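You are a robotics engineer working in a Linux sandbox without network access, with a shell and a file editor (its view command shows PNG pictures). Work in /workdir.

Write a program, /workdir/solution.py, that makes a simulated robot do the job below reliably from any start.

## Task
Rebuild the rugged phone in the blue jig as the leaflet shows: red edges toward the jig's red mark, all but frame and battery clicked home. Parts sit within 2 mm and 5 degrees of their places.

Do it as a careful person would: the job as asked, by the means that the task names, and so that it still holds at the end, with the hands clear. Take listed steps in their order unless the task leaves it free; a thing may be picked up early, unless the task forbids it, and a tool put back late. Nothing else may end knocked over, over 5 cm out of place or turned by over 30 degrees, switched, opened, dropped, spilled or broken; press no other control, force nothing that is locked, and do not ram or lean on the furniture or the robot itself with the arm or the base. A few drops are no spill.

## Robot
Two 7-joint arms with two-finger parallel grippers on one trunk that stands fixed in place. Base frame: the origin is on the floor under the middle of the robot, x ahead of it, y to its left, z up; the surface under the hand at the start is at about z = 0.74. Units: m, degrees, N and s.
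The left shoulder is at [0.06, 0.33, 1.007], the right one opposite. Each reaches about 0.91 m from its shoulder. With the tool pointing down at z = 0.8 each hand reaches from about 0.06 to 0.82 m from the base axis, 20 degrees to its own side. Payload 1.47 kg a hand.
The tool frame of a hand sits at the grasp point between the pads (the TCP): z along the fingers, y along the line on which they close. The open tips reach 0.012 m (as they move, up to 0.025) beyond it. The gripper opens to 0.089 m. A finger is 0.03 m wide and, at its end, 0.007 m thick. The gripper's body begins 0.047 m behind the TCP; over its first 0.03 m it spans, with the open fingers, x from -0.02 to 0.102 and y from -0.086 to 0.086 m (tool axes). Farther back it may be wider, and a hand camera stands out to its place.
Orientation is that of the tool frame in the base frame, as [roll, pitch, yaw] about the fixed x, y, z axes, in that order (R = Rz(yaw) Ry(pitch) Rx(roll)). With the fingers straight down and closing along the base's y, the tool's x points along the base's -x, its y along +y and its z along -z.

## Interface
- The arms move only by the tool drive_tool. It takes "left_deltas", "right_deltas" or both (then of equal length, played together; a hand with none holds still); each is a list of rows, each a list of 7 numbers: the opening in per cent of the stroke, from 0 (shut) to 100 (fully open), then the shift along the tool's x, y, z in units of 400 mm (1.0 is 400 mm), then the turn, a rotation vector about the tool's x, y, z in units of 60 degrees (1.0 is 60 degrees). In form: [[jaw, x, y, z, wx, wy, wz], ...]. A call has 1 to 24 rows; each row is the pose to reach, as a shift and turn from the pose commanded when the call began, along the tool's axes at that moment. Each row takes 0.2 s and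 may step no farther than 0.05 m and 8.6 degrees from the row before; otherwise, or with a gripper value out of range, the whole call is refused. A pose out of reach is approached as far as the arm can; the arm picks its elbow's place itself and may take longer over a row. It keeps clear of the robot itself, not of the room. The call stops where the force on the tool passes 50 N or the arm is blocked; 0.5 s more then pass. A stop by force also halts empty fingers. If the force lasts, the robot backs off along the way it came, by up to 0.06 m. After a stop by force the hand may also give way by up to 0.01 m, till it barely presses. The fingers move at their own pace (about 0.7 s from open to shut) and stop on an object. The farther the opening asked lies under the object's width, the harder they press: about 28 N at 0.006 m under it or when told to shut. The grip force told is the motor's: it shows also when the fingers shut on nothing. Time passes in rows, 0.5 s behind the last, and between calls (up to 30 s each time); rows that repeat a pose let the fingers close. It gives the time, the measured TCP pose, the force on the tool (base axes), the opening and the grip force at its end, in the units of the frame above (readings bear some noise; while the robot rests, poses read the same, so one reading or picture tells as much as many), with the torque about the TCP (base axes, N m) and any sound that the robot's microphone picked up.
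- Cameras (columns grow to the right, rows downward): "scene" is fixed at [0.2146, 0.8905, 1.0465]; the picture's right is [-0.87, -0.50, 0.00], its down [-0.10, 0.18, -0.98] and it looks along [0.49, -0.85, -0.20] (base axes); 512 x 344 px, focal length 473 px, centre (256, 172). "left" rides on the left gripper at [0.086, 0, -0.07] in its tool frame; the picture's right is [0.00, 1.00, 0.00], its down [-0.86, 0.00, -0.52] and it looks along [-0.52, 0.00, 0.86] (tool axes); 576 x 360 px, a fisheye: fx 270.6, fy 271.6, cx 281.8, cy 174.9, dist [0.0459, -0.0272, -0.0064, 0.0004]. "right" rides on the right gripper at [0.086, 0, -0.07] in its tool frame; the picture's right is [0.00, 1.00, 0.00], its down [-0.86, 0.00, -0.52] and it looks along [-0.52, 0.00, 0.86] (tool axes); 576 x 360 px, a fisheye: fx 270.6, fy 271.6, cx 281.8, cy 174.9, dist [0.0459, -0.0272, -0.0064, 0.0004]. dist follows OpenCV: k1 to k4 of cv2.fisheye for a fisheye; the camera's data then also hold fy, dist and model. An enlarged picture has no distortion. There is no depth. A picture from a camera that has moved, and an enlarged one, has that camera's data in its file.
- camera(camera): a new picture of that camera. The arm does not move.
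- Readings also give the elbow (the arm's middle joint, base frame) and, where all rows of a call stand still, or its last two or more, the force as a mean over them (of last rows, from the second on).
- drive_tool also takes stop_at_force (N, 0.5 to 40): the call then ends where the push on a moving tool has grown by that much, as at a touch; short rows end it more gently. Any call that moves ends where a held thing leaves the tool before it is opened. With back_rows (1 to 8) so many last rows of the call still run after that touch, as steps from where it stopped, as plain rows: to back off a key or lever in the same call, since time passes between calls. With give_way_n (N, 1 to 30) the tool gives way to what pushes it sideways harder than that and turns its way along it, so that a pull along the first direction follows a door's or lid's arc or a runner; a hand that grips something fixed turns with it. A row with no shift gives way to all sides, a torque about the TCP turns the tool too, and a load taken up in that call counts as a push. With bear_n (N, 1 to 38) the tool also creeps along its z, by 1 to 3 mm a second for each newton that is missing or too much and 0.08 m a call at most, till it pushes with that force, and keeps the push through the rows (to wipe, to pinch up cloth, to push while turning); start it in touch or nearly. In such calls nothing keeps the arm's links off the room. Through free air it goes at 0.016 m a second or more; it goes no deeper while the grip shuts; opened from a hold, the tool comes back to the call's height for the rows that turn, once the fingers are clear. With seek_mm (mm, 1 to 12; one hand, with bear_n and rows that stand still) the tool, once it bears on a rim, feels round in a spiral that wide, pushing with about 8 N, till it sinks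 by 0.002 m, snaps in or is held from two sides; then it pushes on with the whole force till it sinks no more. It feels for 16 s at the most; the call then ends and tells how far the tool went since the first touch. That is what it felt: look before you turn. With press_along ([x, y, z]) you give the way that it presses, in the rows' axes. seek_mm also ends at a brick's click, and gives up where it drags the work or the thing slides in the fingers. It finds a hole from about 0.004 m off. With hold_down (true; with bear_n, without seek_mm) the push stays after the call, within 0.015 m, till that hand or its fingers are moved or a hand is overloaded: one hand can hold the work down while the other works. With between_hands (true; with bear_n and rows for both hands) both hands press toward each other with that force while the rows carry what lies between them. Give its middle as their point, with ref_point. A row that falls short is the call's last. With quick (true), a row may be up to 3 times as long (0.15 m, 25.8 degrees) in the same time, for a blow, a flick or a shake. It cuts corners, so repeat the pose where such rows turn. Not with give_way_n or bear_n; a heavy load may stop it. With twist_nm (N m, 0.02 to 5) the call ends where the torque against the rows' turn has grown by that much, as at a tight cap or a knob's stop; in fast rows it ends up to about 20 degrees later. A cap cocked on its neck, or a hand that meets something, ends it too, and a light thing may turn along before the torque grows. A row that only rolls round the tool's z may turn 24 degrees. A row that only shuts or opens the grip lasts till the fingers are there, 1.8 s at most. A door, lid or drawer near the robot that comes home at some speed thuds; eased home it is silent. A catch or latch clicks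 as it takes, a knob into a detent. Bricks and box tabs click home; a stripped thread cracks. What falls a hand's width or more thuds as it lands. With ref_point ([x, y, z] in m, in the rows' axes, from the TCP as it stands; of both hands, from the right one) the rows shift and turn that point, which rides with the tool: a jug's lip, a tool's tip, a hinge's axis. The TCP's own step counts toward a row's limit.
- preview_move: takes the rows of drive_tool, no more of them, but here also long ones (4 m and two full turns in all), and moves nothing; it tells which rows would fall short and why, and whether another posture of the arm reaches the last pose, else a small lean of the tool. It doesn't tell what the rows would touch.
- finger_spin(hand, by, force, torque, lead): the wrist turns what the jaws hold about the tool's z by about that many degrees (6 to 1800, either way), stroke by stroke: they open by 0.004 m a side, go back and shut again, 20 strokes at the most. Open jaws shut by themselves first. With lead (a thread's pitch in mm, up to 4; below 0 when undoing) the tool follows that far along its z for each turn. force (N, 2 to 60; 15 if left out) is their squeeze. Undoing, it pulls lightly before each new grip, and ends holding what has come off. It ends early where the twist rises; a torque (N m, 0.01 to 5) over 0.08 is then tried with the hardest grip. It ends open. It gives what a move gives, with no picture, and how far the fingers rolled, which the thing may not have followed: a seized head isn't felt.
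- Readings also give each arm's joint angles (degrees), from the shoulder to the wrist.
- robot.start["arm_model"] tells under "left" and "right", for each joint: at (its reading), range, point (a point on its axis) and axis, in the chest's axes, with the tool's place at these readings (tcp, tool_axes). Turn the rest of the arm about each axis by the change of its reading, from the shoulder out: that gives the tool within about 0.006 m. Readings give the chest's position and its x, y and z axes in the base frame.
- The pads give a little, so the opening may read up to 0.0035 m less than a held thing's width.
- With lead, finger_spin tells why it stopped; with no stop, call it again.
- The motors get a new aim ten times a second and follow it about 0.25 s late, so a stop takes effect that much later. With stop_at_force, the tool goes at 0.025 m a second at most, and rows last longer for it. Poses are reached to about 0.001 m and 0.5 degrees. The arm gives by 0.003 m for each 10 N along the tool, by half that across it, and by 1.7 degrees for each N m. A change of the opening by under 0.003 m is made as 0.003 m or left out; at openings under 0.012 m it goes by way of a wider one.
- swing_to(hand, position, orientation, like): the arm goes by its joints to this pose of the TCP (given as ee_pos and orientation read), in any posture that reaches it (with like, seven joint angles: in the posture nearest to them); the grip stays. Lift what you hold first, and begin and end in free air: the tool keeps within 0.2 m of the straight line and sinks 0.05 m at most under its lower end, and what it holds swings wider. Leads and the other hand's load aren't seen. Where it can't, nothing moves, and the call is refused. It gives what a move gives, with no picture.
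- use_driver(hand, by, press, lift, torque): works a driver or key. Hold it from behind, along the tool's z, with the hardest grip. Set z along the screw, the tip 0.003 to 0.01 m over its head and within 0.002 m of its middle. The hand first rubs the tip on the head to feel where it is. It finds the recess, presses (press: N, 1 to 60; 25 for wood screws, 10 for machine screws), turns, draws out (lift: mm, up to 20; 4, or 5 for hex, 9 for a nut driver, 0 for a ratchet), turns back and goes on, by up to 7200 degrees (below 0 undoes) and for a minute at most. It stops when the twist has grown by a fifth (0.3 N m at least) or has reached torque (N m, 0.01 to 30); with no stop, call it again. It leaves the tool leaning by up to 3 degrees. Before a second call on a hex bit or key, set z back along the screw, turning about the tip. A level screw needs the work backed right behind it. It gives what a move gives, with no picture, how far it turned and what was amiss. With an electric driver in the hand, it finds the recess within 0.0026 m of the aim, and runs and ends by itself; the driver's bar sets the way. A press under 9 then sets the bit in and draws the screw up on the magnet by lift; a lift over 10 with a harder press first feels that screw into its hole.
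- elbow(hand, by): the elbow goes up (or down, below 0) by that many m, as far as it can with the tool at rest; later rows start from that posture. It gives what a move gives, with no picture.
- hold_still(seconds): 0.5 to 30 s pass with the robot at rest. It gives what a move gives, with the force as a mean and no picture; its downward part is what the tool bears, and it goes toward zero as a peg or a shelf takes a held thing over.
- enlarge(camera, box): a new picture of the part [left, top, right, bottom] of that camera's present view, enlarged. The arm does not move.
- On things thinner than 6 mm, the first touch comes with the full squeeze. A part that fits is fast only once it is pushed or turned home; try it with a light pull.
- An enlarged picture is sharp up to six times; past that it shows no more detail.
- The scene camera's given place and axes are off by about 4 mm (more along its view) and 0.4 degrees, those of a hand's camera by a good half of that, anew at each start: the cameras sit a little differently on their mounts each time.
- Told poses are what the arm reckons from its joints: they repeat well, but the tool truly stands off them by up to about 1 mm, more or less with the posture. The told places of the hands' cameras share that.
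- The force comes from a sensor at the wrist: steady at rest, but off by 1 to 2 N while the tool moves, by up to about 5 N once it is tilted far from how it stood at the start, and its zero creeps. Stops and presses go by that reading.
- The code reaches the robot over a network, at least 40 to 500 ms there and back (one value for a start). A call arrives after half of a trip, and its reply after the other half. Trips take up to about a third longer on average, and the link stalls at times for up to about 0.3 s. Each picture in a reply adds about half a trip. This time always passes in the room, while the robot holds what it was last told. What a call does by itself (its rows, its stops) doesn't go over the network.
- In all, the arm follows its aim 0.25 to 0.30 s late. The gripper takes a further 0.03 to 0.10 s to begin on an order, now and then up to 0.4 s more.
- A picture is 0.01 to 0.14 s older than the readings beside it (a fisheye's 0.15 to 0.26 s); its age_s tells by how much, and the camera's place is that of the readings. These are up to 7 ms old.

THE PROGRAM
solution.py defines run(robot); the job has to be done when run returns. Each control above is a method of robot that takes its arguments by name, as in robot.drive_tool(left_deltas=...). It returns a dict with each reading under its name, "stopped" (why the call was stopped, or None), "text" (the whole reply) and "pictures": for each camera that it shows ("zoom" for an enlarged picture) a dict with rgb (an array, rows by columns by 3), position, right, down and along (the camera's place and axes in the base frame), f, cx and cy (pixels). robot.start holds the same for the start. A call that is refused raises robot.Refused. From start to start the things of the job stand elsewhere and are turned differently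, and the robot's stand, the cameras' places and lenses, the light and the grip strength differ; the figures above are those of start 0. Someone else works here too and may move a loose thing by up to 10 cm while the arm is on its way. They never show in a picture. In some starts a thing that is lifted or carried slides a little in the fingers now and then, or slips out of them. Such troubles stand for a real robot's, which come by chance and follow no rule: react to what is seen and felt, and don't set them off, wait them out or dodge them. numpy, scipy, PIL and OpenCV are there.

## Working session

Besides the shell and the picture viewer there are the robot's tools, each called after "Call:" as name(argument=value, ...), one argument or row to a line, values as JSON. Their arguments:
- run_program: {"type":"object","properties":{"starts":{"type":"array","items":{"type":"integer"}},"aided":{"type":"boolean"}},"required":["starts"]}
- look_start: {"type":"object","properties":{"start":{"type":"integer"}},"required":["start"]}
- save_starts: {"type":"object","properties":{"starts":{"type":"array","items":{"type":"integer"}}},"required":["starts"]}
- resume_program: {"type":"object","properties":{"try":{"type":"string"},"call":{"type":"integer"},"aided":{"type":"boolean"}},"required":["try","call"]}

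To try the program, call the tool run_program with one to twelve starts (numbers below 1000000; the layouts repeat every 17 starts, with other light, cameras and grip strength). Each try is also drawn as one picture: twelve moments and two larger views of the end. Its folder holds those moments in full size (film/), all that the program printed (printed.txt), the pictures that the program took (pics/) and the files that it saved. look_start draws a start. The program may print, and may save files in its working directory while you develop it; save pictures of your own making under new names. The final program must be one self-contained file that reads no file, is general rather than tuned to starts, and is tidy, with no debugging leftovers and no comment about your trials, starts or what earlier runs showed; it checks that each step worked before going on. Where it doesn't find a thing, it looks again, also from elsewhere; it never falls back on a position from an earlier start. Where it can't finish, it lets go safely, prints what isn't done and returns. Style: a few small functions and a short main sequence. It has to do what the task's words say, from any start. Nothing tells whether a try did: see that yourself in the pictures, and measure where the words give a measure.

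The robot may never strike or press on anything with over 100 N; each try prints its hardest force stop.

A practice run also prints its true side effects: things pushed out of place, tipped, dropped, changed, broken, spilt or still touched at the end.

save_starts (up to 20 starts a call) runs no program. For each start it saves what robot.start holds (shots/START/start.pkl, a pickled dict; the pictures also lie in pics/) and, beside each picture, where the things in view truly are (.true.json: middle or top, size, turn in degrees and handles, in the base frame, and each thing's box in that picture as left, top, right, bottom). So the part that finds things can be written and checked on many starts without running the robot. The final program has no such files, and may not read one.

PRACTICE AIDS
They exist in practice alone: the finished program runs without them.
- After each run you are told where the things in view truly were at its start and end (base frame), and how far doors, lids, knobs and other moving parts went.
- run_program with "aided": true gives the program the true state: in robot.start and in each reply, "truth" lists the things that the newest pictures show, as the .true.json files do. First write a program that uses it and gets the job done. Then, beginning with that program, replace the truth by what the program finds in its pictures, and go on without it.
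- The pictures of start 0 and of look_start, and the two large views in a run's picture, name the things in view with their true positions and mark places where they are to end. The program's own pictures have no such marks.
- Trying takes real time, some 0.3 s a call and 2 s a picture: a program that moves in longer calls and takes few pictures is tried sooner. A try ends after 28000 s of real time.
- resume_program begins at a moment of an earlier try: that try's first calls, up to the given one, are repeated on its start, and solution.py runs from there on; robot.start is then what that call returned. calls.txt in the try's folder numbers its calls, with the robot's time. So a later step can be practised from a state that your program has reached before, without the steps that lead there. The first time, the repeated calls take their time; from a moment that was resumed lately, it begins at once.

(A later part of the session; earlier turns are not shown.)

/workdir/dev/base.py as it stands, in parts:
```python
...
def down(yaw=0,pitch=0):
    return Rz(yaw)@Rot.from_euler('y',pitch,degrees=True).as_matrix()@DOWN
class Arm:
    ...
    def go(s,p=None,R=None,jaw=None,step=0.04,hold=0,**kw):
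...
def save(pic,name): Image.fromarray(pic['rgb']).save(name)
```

Call:
run_program(
  starts=[0],
  aided=true,
)

```text
start 0: the program ran to its end; ended at 3 s after 7 calls; force stops 0; side effects: none; picture: runs/003_start0/film.png
truly, at the start (base frame, m): screen frame middle [0.678, 0.17, 0.744], turned -92.0 degrees; thick battery middle [0.71, 0.03, 0.755], turned -89.0 degrees; logic board middle [0.535, 0.027, 0.753], turned -89.0 degrees; charging board middle [0.62, 0.028, 0.753], turned -89.0 degrees; main camera middle [0.56, 0.428, 0.754], turned -97.0 degrees; wide camera middle [0.554, 0.376, 0.754], turned -97.0 degrees; earpiece middle [0.615, 0.421, 0.754], turned -97.0 degrees; large shield middle [0.609, 0.369, 0.753], turned -97.0 degrees; small shield middle [0.671, 0.414, 0.753], turned -97.0 degrees; loudspeaker middle [0.665, 0.363, 0.754], turned -97.0 degrees; vibration motor middle [0.727, 0.407, 0.754], turned -97.0 degrees; back shell middle [0.779, 0.19, 0.747], turned -95.0 degrees; lens cover middle [0.72, 0.356, 0.753], turned -97.0 degrees; finger sensor middle [0.782, 0.401, 0.753], turned -97.0 degrees; card hatch middle [0.776, 0.349, 0.753], turned -97.0 degrees; stage clip middle [0.374, -0.17, 0.759], turned 180.0 degrees
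truly, at the end (base frame, m): screen frame middle [0.678, 0.17, 0.744], turned -92.0 degrees; thick battery middle [0.71, 0.03, 0.755], turned -89.0 degrees; logic board middle [0.535, 0.027, 0.753], turned -89.0 degrees; charging board middle [0.62, 0.028, 0.753], turned -89.0 degrees; main camera middle [0.56, 0.428, 0.754], turned -97.0 degrees; wide camera middle [0.554, 0.376, 0.754], turned -97.0 degrees; earpiece middle [0.615, 0.421, 0.754], turned -97.0 degrees; large shield middle [0.609, 0.369, 0.753], turned -97.0 degrees; small shield middle [0.671, 0.414, 0.753], turned -97.0 degrees; loudspeaker middle [0.665, 0.363, 0.754], turned -97.0 degrees; vibration motor middle [0.727, 0.407, 0.754], turned -97.0 degrees; back shell middle [0.779, 0.19, 0.747], turned -95.0 degrees; lens cover middle [0.72, 0.356, 0.753], turned -97.0 degrees; finger sensor middle [0.782, 0.401, 0.753], turned -97.0 degrees; card hatch middle [0.776, 0.349, 0.753], turned -97.0 degrees; long parts board middle [0.668, 0.388, 0.745], turned -97.0 degrees
wrist_torque: [0.02, -0.02, 0.01]
left_grip_width: 0.0887
left_grasp_force: 0.2
left_joint angles: [-101.0, -24.7, 104.1, 119.3, 45.6, 24.6, 154.6]
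left_elbow: [0.136, 0.2082, 1.2682]
right_ee_pos: [0.3909, -0.025, 1.0629]
right_orientation: [-180.0, 0.0, -180.0]
right_force: [0.2, 0.2, -0.1]
right_mean force: [-0.1, 0.12, -0.14]
right_wrist_torque: [-0.03, 0.03, 0.0]
right_grip_width: 0.0887
right_grasp_force: 0.1
right_joint angles: [80.2, -7.1, -35.1, 107.5, -4.2, 78.4, -133.9]
right_elbow: [0.0912, -0.329, 1.303]
left joints allow a turn about the tool's z of: [360.0, -30.0]
chest position: [0.0002, -0.0, 1.0071]
chest axes: [[1.0, 0.0, 0.0], [0.0, 1.0, 0.0], [0.0, 0.0, 1.0]] []
0.50 times; it has an f, cx and cy of its own
{'position': array([0.5491, 0.2707, 0.9881]), 'right': array([ 0.0063,  1.    , -0.0016]), 'down': array([ 0.4076, -0.0012,  0.9132]), 'along': array([ 0.9132, -0.0064, -0.4076]), 'f': 134.3, 'cx': 287.8, 'cy': 287.8, 'age_s': 0.183, 'rgb': (576, 576, 3)}
1.66 times; it has an f, cx and cy of its own
{'position': array([0.549 , 0.2708, 0.988 ]), 'right': array([ 0.0061,  1.    , -0.0015]), 'down': array([ 0.4075, -0.0012,  0.9132]), 'along': array([ 0.9132, -0.0062, -0.4075]), 'f': 448.1, 'cx': 280.0, 'cy': 380.7, 'age_s': 0.174, 'rgb': (576, 576, 3)}
3.23 times; it has an f, cx and cy of its own
{'position': array([0.549 , 0.2709, 0.988 ]), 'right': array([ 0.0058,  1.    , -0.0013]), 'down': array([ 0.4074, -0.0012,  0.9133]), 'along': array([ 0.9133, -0.0059, -0.4074]), 'f': 875.3, 'cx': 547.1, 'cy': 603.7, 'age_s': 0.202, 'rgb': (576, 576, 3)}
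3.19 times; it has an f, cx and cy of its own
{'position': array([0.549 , 0.2709, 0.988 ]), 'right': array([ 0.0058,  1.    , -0.0013]), 'down': array([ 0.4074, -0.0013,  0.9133]), 'along': array([ 0.9133, -0.0058, -0.4074]), 'f': 863.5, 'cx': 5.9, 'cy': 602.0, 'age_s': 0.202, 'rgb': (576, 576, 3)}
3.49 times; it has an f, cx and cy of its own
{'position': array([0.549 , 0.2709, 0.988 ]), 'right': array([ 0.0058,  1.    , -0.0013]), 'down': array([ 0.4073, -0.0013,  0.9133]), 'along': array([ 0.9133, -0.0058, -0.4073]), 'f': 944.8, 'cx': 546.7, 'cy': 307.1, 'age_s': 0.203, 'rgb': (576, 576, 3)}
3.45 times; it has an f, cx and cy of its own
{'position': array([0.5491, 0.2709, 0.9881]), 'right': array([ 0.0058,  1.    , -0.0012]), 'down': array([ 0.4073, -0.0013,  0.9133]), 'along': array([ 0.9133, -0.0058, -0.4073]), 'f': 933.1, 'cx': 6.0, 'cy': 307.1, 'age_s': 0.203, 'rgb': (576, 576, 3)}
```

```bash
cd /workdir; ls runs/003_start0 runs/003_start0/pics; head -c 3500 runs/003_start0/printed.txt; cat runs/003_start0/calls.txt; python3 -c "
from PIL import Image
import glob
fs=sorted(glob.glob('runs/003_start0/pics/*zoom*.png'))
W=Image.new('RGB',(576*3,576*2))
for i,f in enumerate(fs): W.paste(Image.open(f),(576*(i%3),576*(i//3)))
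W.save('/tmp/a.png')"
```

```text
runs/003_start0:
calls.txt
film
film.png
pics
printed.txt
solution.py

runs/003_start0/pics:
000_left.json
000_left.png
000_right.json
000_right.png
000_scene.json
000_scene.png
002_zoom.json
002_zoom.png
003_zoom.json
003_zoom.png
004_zoom.json
004_zoom.png
005_zoom.json
005_zoom.png
006_zoom.json
006_zoom.png
007_zoom.json
007_zoom.png
[{'name': 'screen frame', 'centre': [0.678, 0.17, 0.744], 'size': [0.148, 0.06, 0.008], 'yaw': -92.0, 'tilt': 0, 'foot_top_z': [0.74, 0.748]}, {'name': 'thick battery', 'centre': [0.71, 0.03, 0.755], 'size': [0.056, 0.05, 0.009], 'yaw': -89.0, 'tilt': 0, 'foot_top_z': [0.751, 0.76]}, {'name': 'logic board', 'centre': [0.535, 0.027, 0.753], 'size': [0.048, 0.05, 0.005], 'yaw': -89.0, 'tilt': 0, 'foot_top_z': [0.751, 0.756]}, {'name': 'charging board', 'centre': [0.62, 0.028, 0.753], 'size': [0.026, 0.05, 0.005], 'yaw': -89.0, 'tilt': 0, 'foot_top_z': [0.751, 0.756]}, {'name': 'main camera', 'centre': [0.56, 0.428, 0.754], 'size': [0.014, 0.014, 0.006], 'yaw': -97.0, 'tilt': 0, 'foot_top_z': [0.751, 0.757]}, {'name': 'wide camera', 'centre': [0.554, 0.376, 0.754], 'size': [0.01, 0.01, 0.006], 'yaw': -97.0, 'tilt': 0, 'foot_top_z': [0.751, 0.757]}, {'name': 'earpiece', 'centre': [0.615, 0.421, 0.754], 'size': [0.013, 0.008, 0.006], 'yaw': -97.0, 'tilt': 0, 'foot_top_z': [0.751, 0.757]}, {'name': 'large shield', 'centre': [0.609, 0.369, 0.753], 'size': [0.018, 0.02, 0.004], 'yaw': -97.0, 'tilt': 0, 'foot_top_z': [0.751, 0.755]}, {'name': 'small shield', 'centre': [0.671, 0.414, 0.753], 'size': [0.018, 0.012, 0.004], 'yaw': -97.0, 'tilt': 0, 'foot_top_z': [0.751, 0.755]}, {'name': 'loudspeaker', 'centre': [0.665, 0.363, 0.754], 'size': [0.016, 0.022, 0.006], 'yaw': -97.0, 'tilt': 0, 'foot_top_z': [0.751, 0.757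]}, {'name': 'vibration motor', 'centre': [0.727, 0.407, 0.754], 'size': [0.01, 0.01, 0.005], 'yaw': -97.0, 'tilt': 0, 'foot_top_z': [0.751, 0.756]}, {'name': 'back shell', 'centre': [0.779, 0.19, 0.747], 'size': [0.148, 0.06, 0.015], 'yaw': -95.0, 'tilt': 0, 'foot_top_z': [0.74, 0.755]}, {'name': 'lens cover', 'centre': [0.72, 0.356, 0.753], 'size': [0.02, 0.036, 0.004], 'yaw': -97.0, 'tilt': 0, 'foot_top_z': [0.751, 0.755]}, {'name': 'finger sensor', 'centre': [0.782, 0.401, 0.753], 'size': [0.013, 0.013, 0.005], 'yaw': -97.0, 'tilt': 0, 'foot_top_z': [0.751, 0.756]}, {'name': 'card hatch', 'centre': [0.776, 0.349, 0.753], 'size': [0.024, 0.034, 0.004], 'yaw': -97.0, 'tilt': 0, 'foot_top_z': [0.751, 0.755]}, {'name': 'stage clip', 'centre': [0.374, -0.17, 0.759], 'size': [0.044, 0.013, 0.022], 'yaw': 180.0, 'tilt': 0, 'foot_top_z': [0.748, 0.77]}]
clock: 2.4
left_ee_pos: [0.6599, 0.2703, 0.9793]
left_orientation: [-179.9, 34.8, 179.8]
left_force: [-0.1, -0.2, -0.1]
left_mean force: [0.99, -0.3, 0.04]
left_wrist_torque: [0.02, -0.02, 0.01]
left_grip_width: 0.0887
left_grasp_force: 0.2
left_joint angles: [-101.0, -24.7, 104.1, 119.3, 45.6, 24.6, 154.6]
left_elbow: [0.136, 0.2082, 1.2682]
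right_ee_pos: [0.3909, -0.025, 1.0629]
right_orientation: [-180.0, 0.0, -180.0]
right_force: [0.2, 0.2, -0.1]
right_mean force: [-0.1, 0.12, -0.14]
right_wrist_torque: [-0.03, 0.03, 0.0]
right_grip_width: 0.0887
right_grasp_force: 0.1
right_joint angles: [80.2, -7.1, -35.1, 107.5, -4.2, 78.4, -133.9]
right_elbow: [0.0912, -0.329, 1.303]
left joints allow a turn about the tool's z of: [360.0, -30.0]
chest position: [0.0002, -0.0, 1.0071]
chest axes: [[1.0, 0.0, 0.0], [0.0, 1.0, 0.0], [0.0, 0.0, 1.0]] []
0.50 times; it has an f, cx and cy of its own
{'position': array([0.5491, 0.2707, 0.9881]), 'right': array([ 0.0063,  1.    , -0.0016]), 'down': array([ 0.4076, -0.0012,  0.9132]), 'along': array([ 0.9132, -0.0064, -0.4076]), 'f': 134.3, 'cx': 287.8, 'cy': 287.8, 'age_s': 0.183, 'rgb': (576, 576, 3)}
1.66 times; it has an f, cx and cy of its own
{'positio1 2.4 s drive_tool
2 2.5 s enlarge
3 2.6 s enlarge
4 2.8 s enlarge
5 2.9 s enlarge
6 3.0 s enlarge
7 3.1 s enlarge
```

View /tmp/a.png

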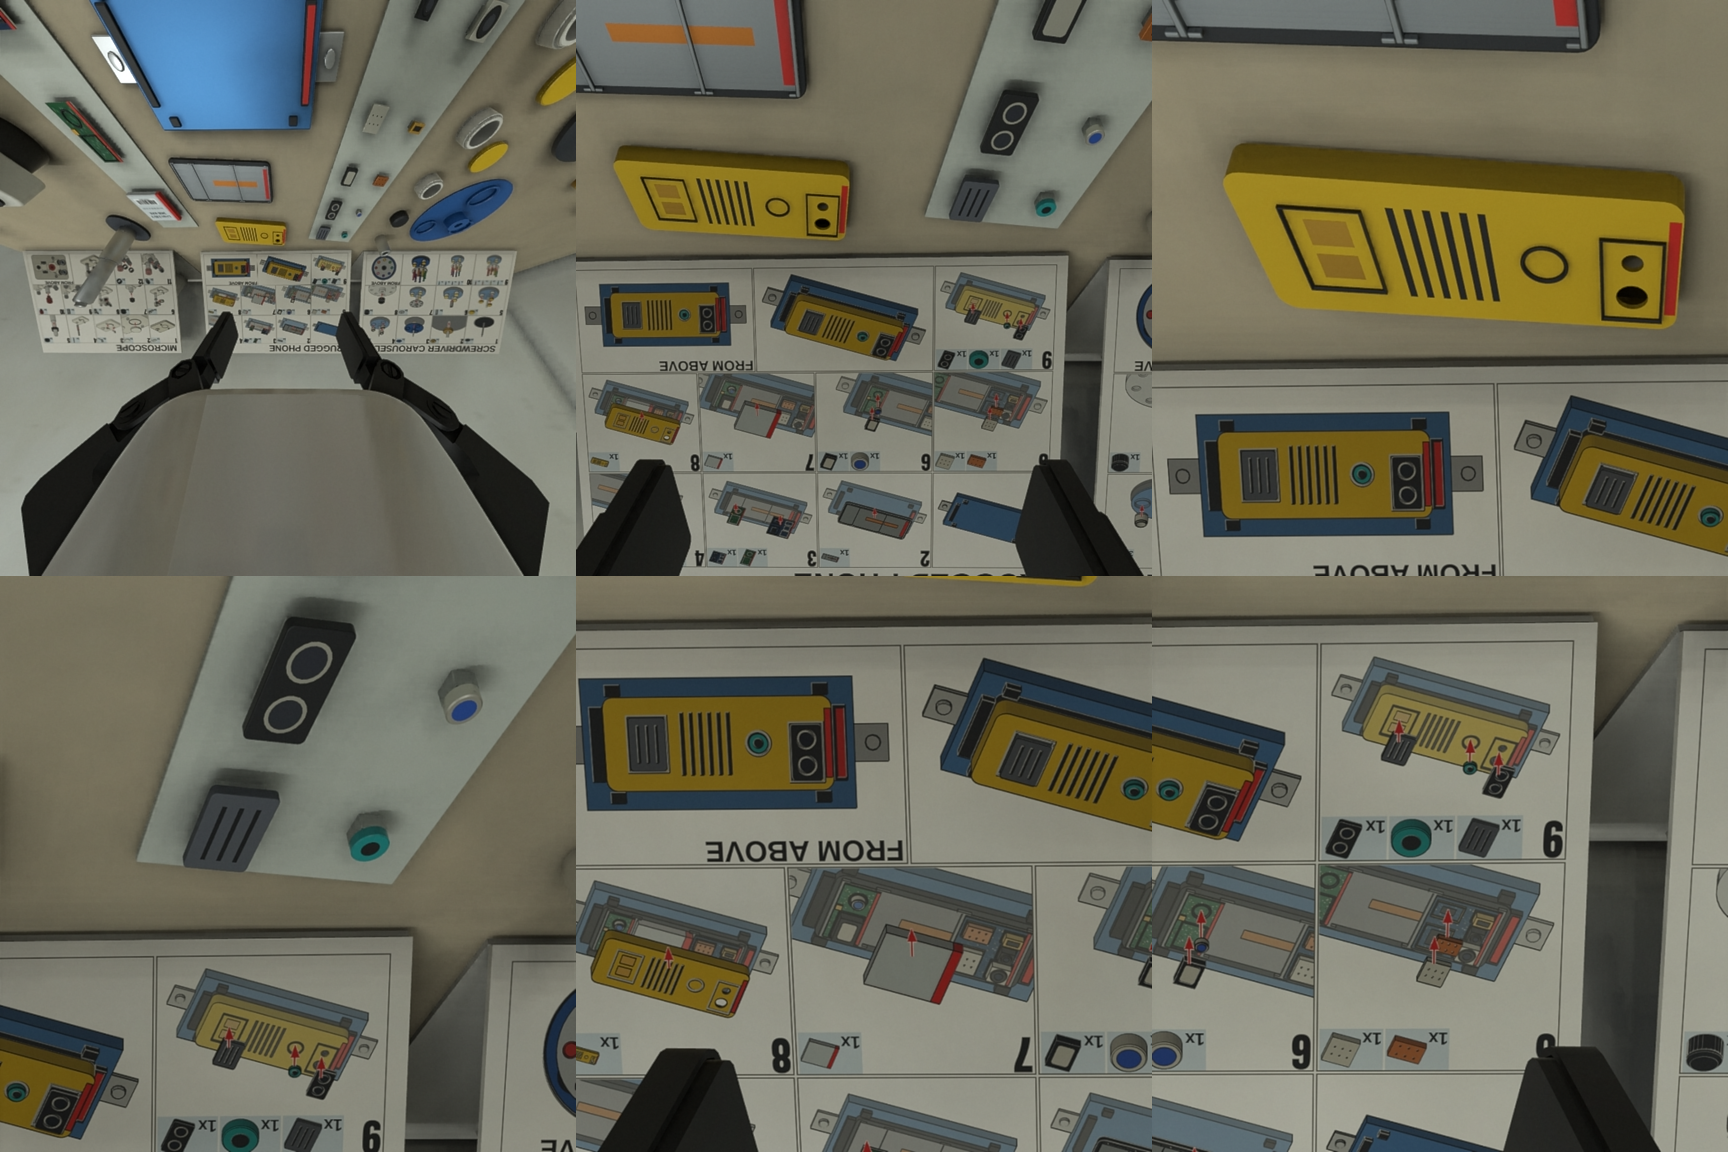

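```bash
cd /workdir; cat >> dev/base.py <<'EOF'
CAM=np.array([0.086,0,-0.07])
def fish_px(pic,P):
    d=np.array(P)-pic['position']; x,y,z=d@pic['right'],d@pic['down'],d@pic['along']
    r=np.hypot(x,y); t=np.arctan2(r,z); k=pic['dist']; td=t*(1+k[0]*t**2+k[1]*t**4+k[2]*t**6+k[3]*t**8)
    return np.array([pic['cx']+pic['f']*td*x/max(r,1e-9),pic['cy']+pic['fy']*td*y/max(r,1e-9)])
def zoom_at(robot,hand,pic,P,half=42):
    u,v=fish_px(pic,P)
    return robot.enlarge(camera=hand,box=[int(max(0,u-half)),int(max(0,v-half)),int(min(576,u+half)),int(min(360,v+half))])['pictures']['zoom']
EOF
cat dev/base.py > solution.py; cat >> solution.py <<'EOF'
def run(robot):
    L=Arm(robot,'left')
    r=L.go([0.78,0.22,1.02],down(0,-55),hold=3); print(r['text'])
    pic=robot.camera(camera='left')['pictures']['left']
    z=robot.enlarge(camera='left',box=[100,0,470,260])
    for v in (40,100,160):
      for u in (170,245,320,395):
        robot.enlarge(camera='left',box=[u-45,max(0,v-45),u+45,v+45])
EOF
```

```text
(no output)
```

Call:
run_program(
  starts=[8],
)

```text
start 8: the program ran to its end; ended at 6 s after 15 calls; force stops 0; side effects: none; picture: runs/004_start8/film.png
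truly, at the start (base frame, m): screen frame middle [0.694, 0.241, 0.744], turned -80.0 degrees; thick battery middle [0.772, 0.087, 0.755], turned -86.0 degrees; logic board middle [0.597, 0.074, 0.753], turned -86.0 degrees; charging board middle [0.682, 0.08, 0.753], turned -86.0 degrees; main camera middle [0.562, 0.483, 0.754], turned -92.0 degrees; wide camera middle [0.56, 0.431, 0.754], turned -92.0 degrees; earpiece middle [0.618, 0.482, 0.754], turned -92.0 degrees; large shield middle [0.616, 0.43, 0.753], turned -92.0 degrees; small shield middle [0.674, 0.48, 0.753], turned -92.0 degrees; loudspeaker middle [0.672, 0.428, 0.754], turned -92.0 degrees; back shell middle [0.796, 0.277, 0.747], turned -96.0 degrees; lens cover middle [0.728, 0.426, 0.753], turned -92.0 degrees; finger sensor middle [0.786, 0.477, 0.753], turned -92.0 degrees; card hatch middle [0.784, 0.425, 0.753], turned -92.0 degrees; microscope head middle [0.614, -0.035, 0.8], turned -90.0 degrees; stage clip middle [0.374, -0.12, 0.759], turned 180.0 degrees
truly, at the end (base frame, m): screen frame middle [0.694, 0.241, 0.744], turned -80.0 degrees; thick battery middle [0.772, 0.087, 0.755], turned -86.0 degrees; logic board middle [0.597, 0.074, 0.753], turned -86.0 degrees; charging board middle [0.682, 0.08, 0.753], turned -86.0 degrees; main camera middle [0.562, 0.483, 0.754], turned -92.0 degrees; wide camera middle [0.56, 0.431, 0.754], turned -92.0 degrees; earpiece middle [0.618, 0.482, 0.754], turned -92.0 degrees; large shield middle [0.616, 0.43, 0.753], turned -92.0 degrees; small shield middle [0.674, 0.48, 0.753], turned -92.0 degrees; loudspeaker middle [0.672, 0.428, 0.754], turned -92.0 degrees; back shell middle [0.796, 0.277, 0.747], turned -96.0 degrees;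 lens cover middle [0.728, 0.426, 0.753], turned -92.0 degrees; finger sensor middle [0.786, 0.477, 0.753], turned -92.0 degrees; card hatch middle [0.784, 0.425, 0.753], turned -92.0 degrees; leaflet middle [0.946, 0.25, 0.873], turned -90.0 degrees; microscope head middle [0.614, -0.035, 0.8], turned -90.0 degrees
clock: 3.2
left_ee_pos: [0.7799, 0.2196, 1.0192]
left_orientation: [179.8, 54.7, 179.7]
left_force: [-0.1, 0.0, -0.5]
left_mean force: [0.37, -0.4, -0.28]
left_wrist_torque: [0.0, -0.07, -0.01]
left_grip_width: 0.0889
left_grasp_force: 0.0
left_joint angles: [-127.8, -34.8, 134.4, 98.2, 58.9, 5.2, 147.5]
left_elbow: [0.2109, 0.197, 1.2271]
right_ee_pos: [0.4616, 0.0268, 0.9926]
right_orientation: [180.0, -0.1, -180.0]
right_force: [0.1, -0.1, 0.1]
right_mean force: [-0.04, -0.06, -0.03]
right_wrist_torque: [0.01, 0.01, 0.0]
right_grip_width: 0.0889
right_grasp_force: 0.0
right_joint angles: [34.4, 12.3, 8.1, 97.5, -1.8, 70.4, -137.2]
right_elbow: [0.1489, -0.2599, 1.2819]
left joints allow a turn about the tool's z of: [360.0, -30.0]
chest position: [0.0001, 0.0002, 1.0071]
chest axes: [[1.0, 0.0, 0.0], [0.0, 1.0, 0.0], [0.0, 0.0, 1.0]]
```

```bash
cd /workdir; cat > dev/mont.py <<'EOF'
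import sys
from PIL import Image
# usage: mont.py cols size [rot] files
cols=int(sys.argv[1]); sz=int(sys.argv[2]); a=sys.argv[3:]
rot=a[0]=='rot'
if rot: a=a[1:][::-1]
ims=[Image.open(f).convert('RGB') for f in a]
ims=[i.resize((sz,round(sz*i.height/i.width)),Image.LANCZOS) for i in ims]
h=max(i.height for i in ims)
W=Image.new('RGB',(sz*cols,h*((len(ims)+cols-1)//cols)))
for i,im in enumerate(ims): W.paste(im.rotate(180) if rot else im,(sz*(i%cols),h*(i//cols)))
W.save('/tmp/a.png')
EOF
python3 dev/mont.py 4 500 rot $(ls runs/004_start8/pics/*zoom.png | tail -12)
```

```text
(no output)
```

View /tmp/a.png

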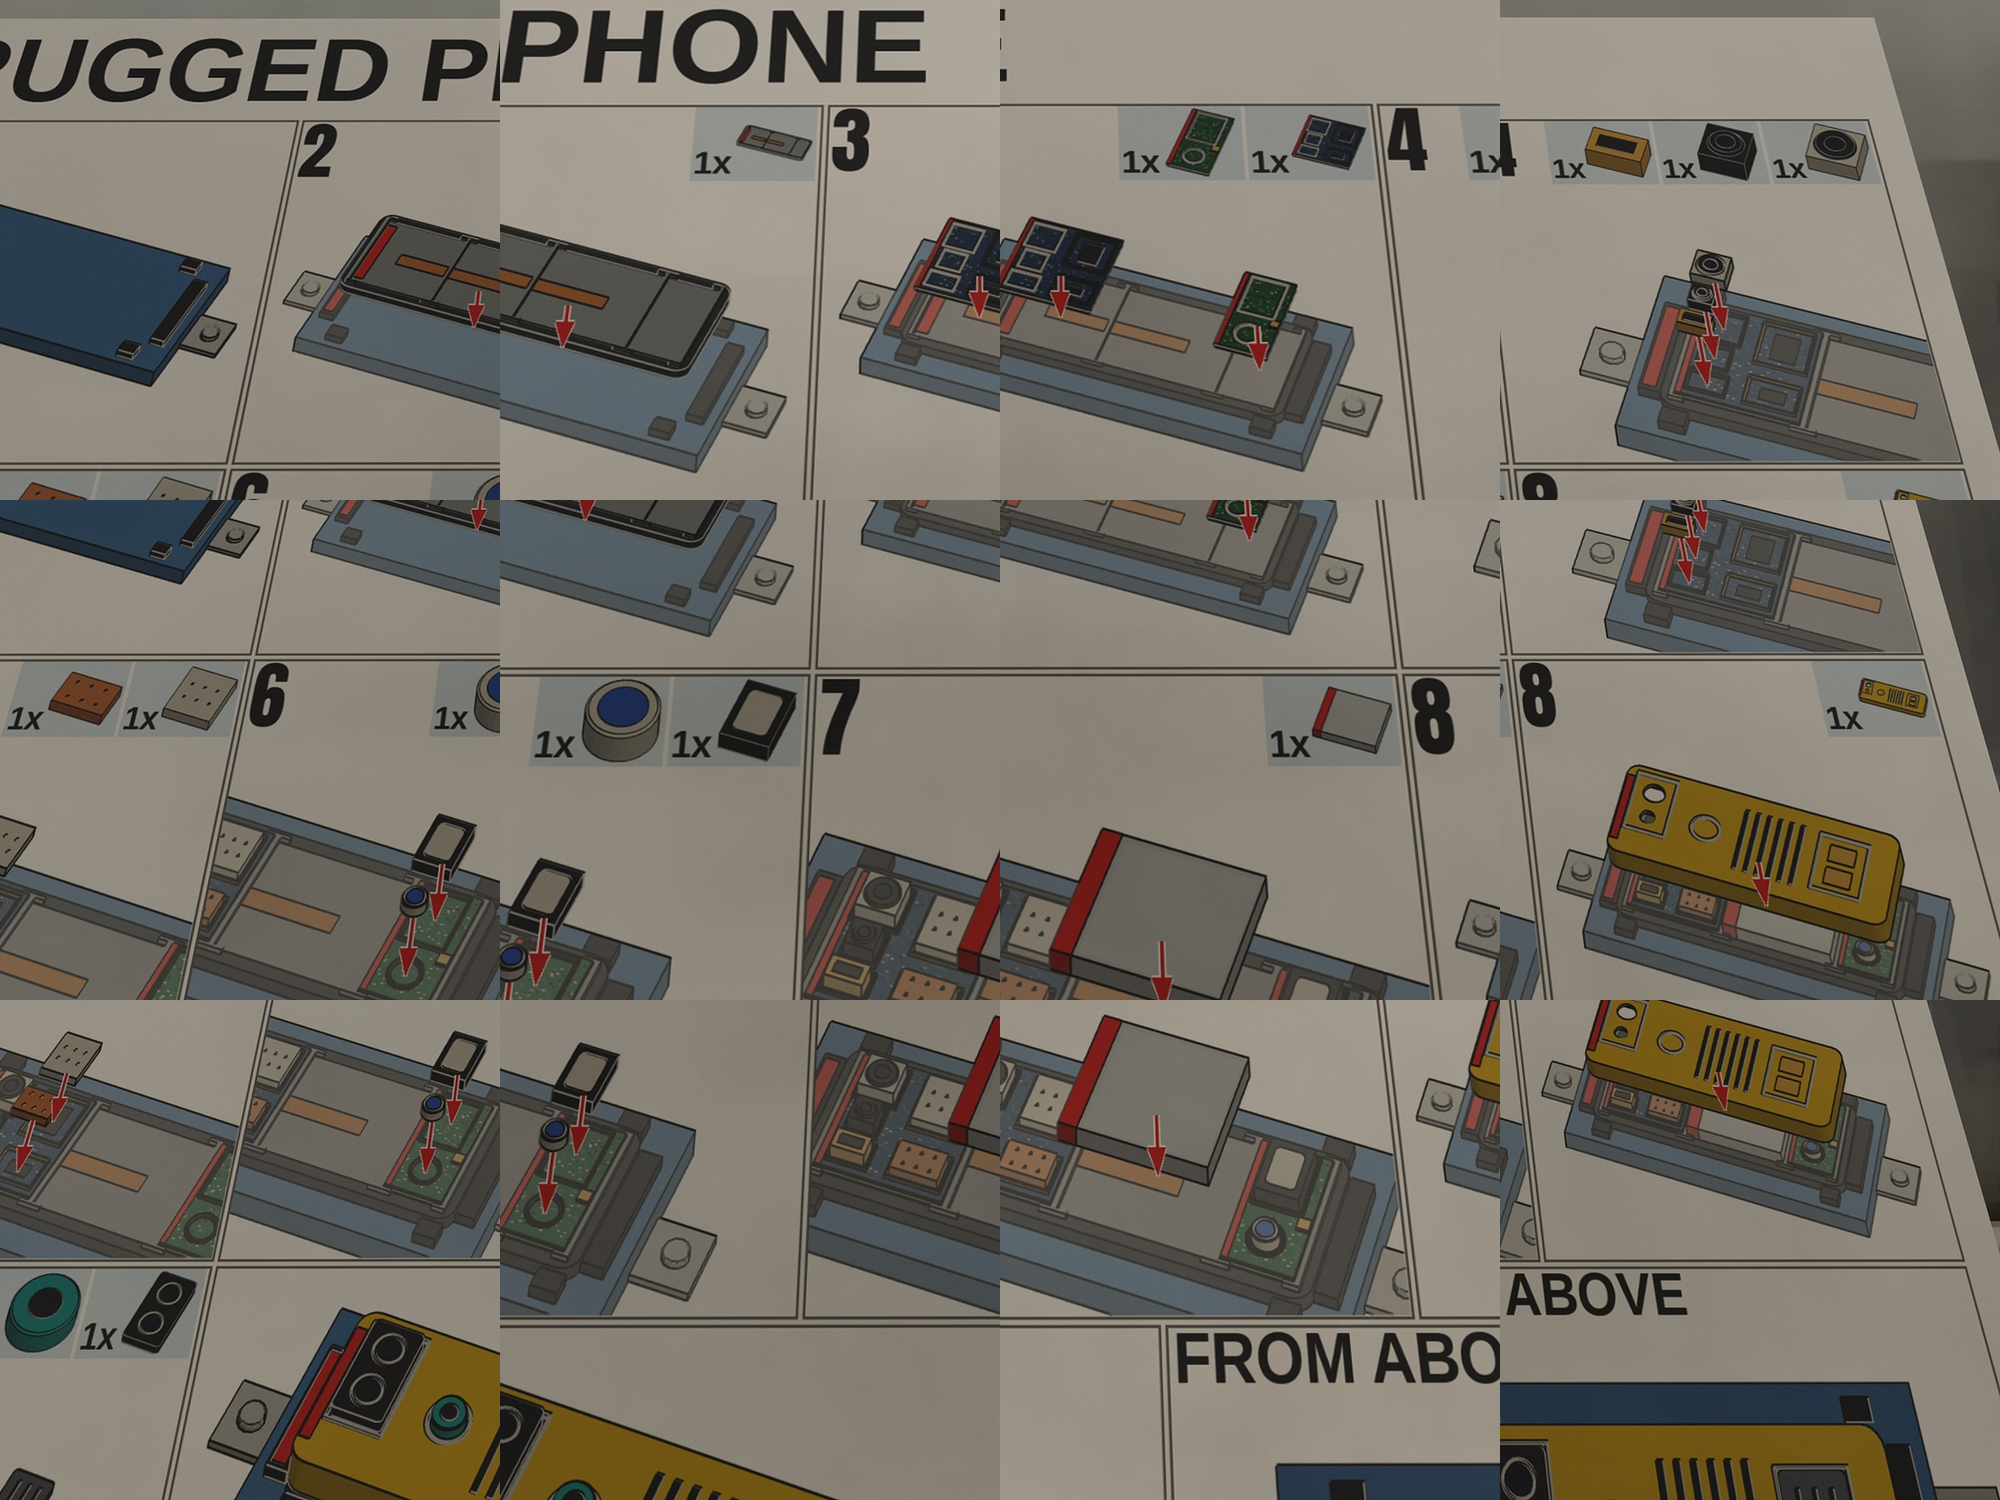

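```bash
cd /workdir; cat dev/base.py > solution.py; cat >> solution.py <<'EOF'
def run(robot):
    L=Arm(robot,'left'); Rr=Arm(robot,'right')
    T={t['name']:t for t in robot.start['truth']}
    Rr.go([0.3,-0.3,1.06])
    def top(P,h,halves,offs=((0,0,0),)):
        R=down(0,0); P=np.array(P)
        cam=P+[-0.02,0,h]
        L.go(cam-R@CAM,R,hold=3)
        pic=robot.camera(camera='left')['pictures']['left']
        for o,hf in zip(offs,halves): zoom_at(robot,'left',pic,P+o,hf)
    L.go([0.5,0.3,0.95])
    top([0.565,0.2,0.75],0.2,[140,70,70],[(0,0,0),(0,0.055,0),(0,-0.055,0)])
    top(T['screen frame']['centre'],0.2,[120,60,60],[(0,0,0),(0,0.045,0),(0,-0.045,0)])
    top(T['back shell']['centre'],0.2,[120,60,60],[(0,0,0),(0,0.045,0),(0,-0.045,0)])
    for n in ('thick battery','charging board','logic board'):
        top(T[n]['centre'],0.2,[55])
    for n in ('wide camera','loudspeaker','card hatch'):
        top(np.array(T[n]['centre'])+[0.0,0.025,0],0.18,[75])
EOF
```

```text
(no output)
```

Call:
run_program(
  starts=[0],
  aided=true,
)

```text
start 0: the program ran to its end; ended at 22 s after 35 calls; force stops 0; side effects: none; picture: runs/005_start0/film.png
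truly, at the start (base frame, m): screen frame middle [0.678, 0.17, 0.744], turned -92.0 degrees; thick battery middle [0.71, 0.03, 0.755], turned -89.0 degrees; logic board middle [0.535, 0.027, 0.753], turned -89.0 degrees; charging board middle [0.62, 0.028, 0.753], turned -89.0 degrees; main camera middle [0.56, 0.428, 0.754], turned -97.0 degrees; wide camera middle [0.554, 0.376, 0.754], turned -97.0 degrees; earpiece middle [0.615, 0.421, 0.754], turned -97.0 degrees; large shield middle [0.609, 0.369, 0.753], turned -97.0 degrees; small shield middle [0.671, 0.414, 0.753], turned -97.0 degrees; loudspeaker middle [0.665, 0.363, 0.754], turned -97.0 degrees; vibration motor middle [0.727, 0.407, 0.754], turned -97.0 degrees; back shell middle [0.779, 0.19, 0.747], turned -95.0 degrees; lens cover middle [0.72, 0.356, 0.753], turned -97.0 degrees; finger sensor middle [0.782, 0.401, 0.753], turned -97.0 degrees; card hatch middle [0.776, 0.349, 0.753], turned -97.0 degrees; stage clip middle [0.374, -0.17, 0.759], turned 180.0 degrees
truly, at the end (base frame, m): screen frame middle [0.678, 0.17, 0.744], turned -92.0 degrees; thick battery middle [0.71, 0.03, 0.755], turned -89.0 degrees; logic board middle [0.535, 0.027, 0.753], turned -89.0 degrees; charging board middle [0.62, 0.028, 0.753], turned -89.0 degrees; main camera middle [0.56, 0.428, 0.754], turned -97.0 degrees; wide camera middle [0.554, 0.376, 0.754], turned -97.0 degrees; earpiece middle [0.615, 0.421, 0.754], turned -97.0 degrees; large shield middle [0.609, 0.369, 0.753], turned -97.0 degrees; small shield middle [0.671, 0.414, 0.753], turned -97.0 degrees; loudspeaker middle [0.665, 0.363, 0.754], turned -97.0 degrees; vibration motor middle [0.727, 0.407, 0.754], turned -97.0 degrees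; back shell middle [0.779, 0.19, 0.747], turned -95.0 degrees; lens cover middle [0.72, 0.356, 0.753], turned -97.0 degrees; finger sensor middle [0.782, 0.401, 0.753], turned -97.0 degrees; card hatch middle [0.776, 0.349, 0.753], turned -97.0 degrees; column middle [0.802, 0.497, 0.764], turned -90.0 degrees
```

```bash
cd /workdir; python3 dev/mont.py 3 576 $(ls runs/005_start0/pics/*zoom.png | head -9); cp /tmp/a.png /tmp/b.png; python3 dev/mont.py 3 576 $(ls runs/005_start0/pics/*zoom.png | tail -6)
```

```text
(no output)
```

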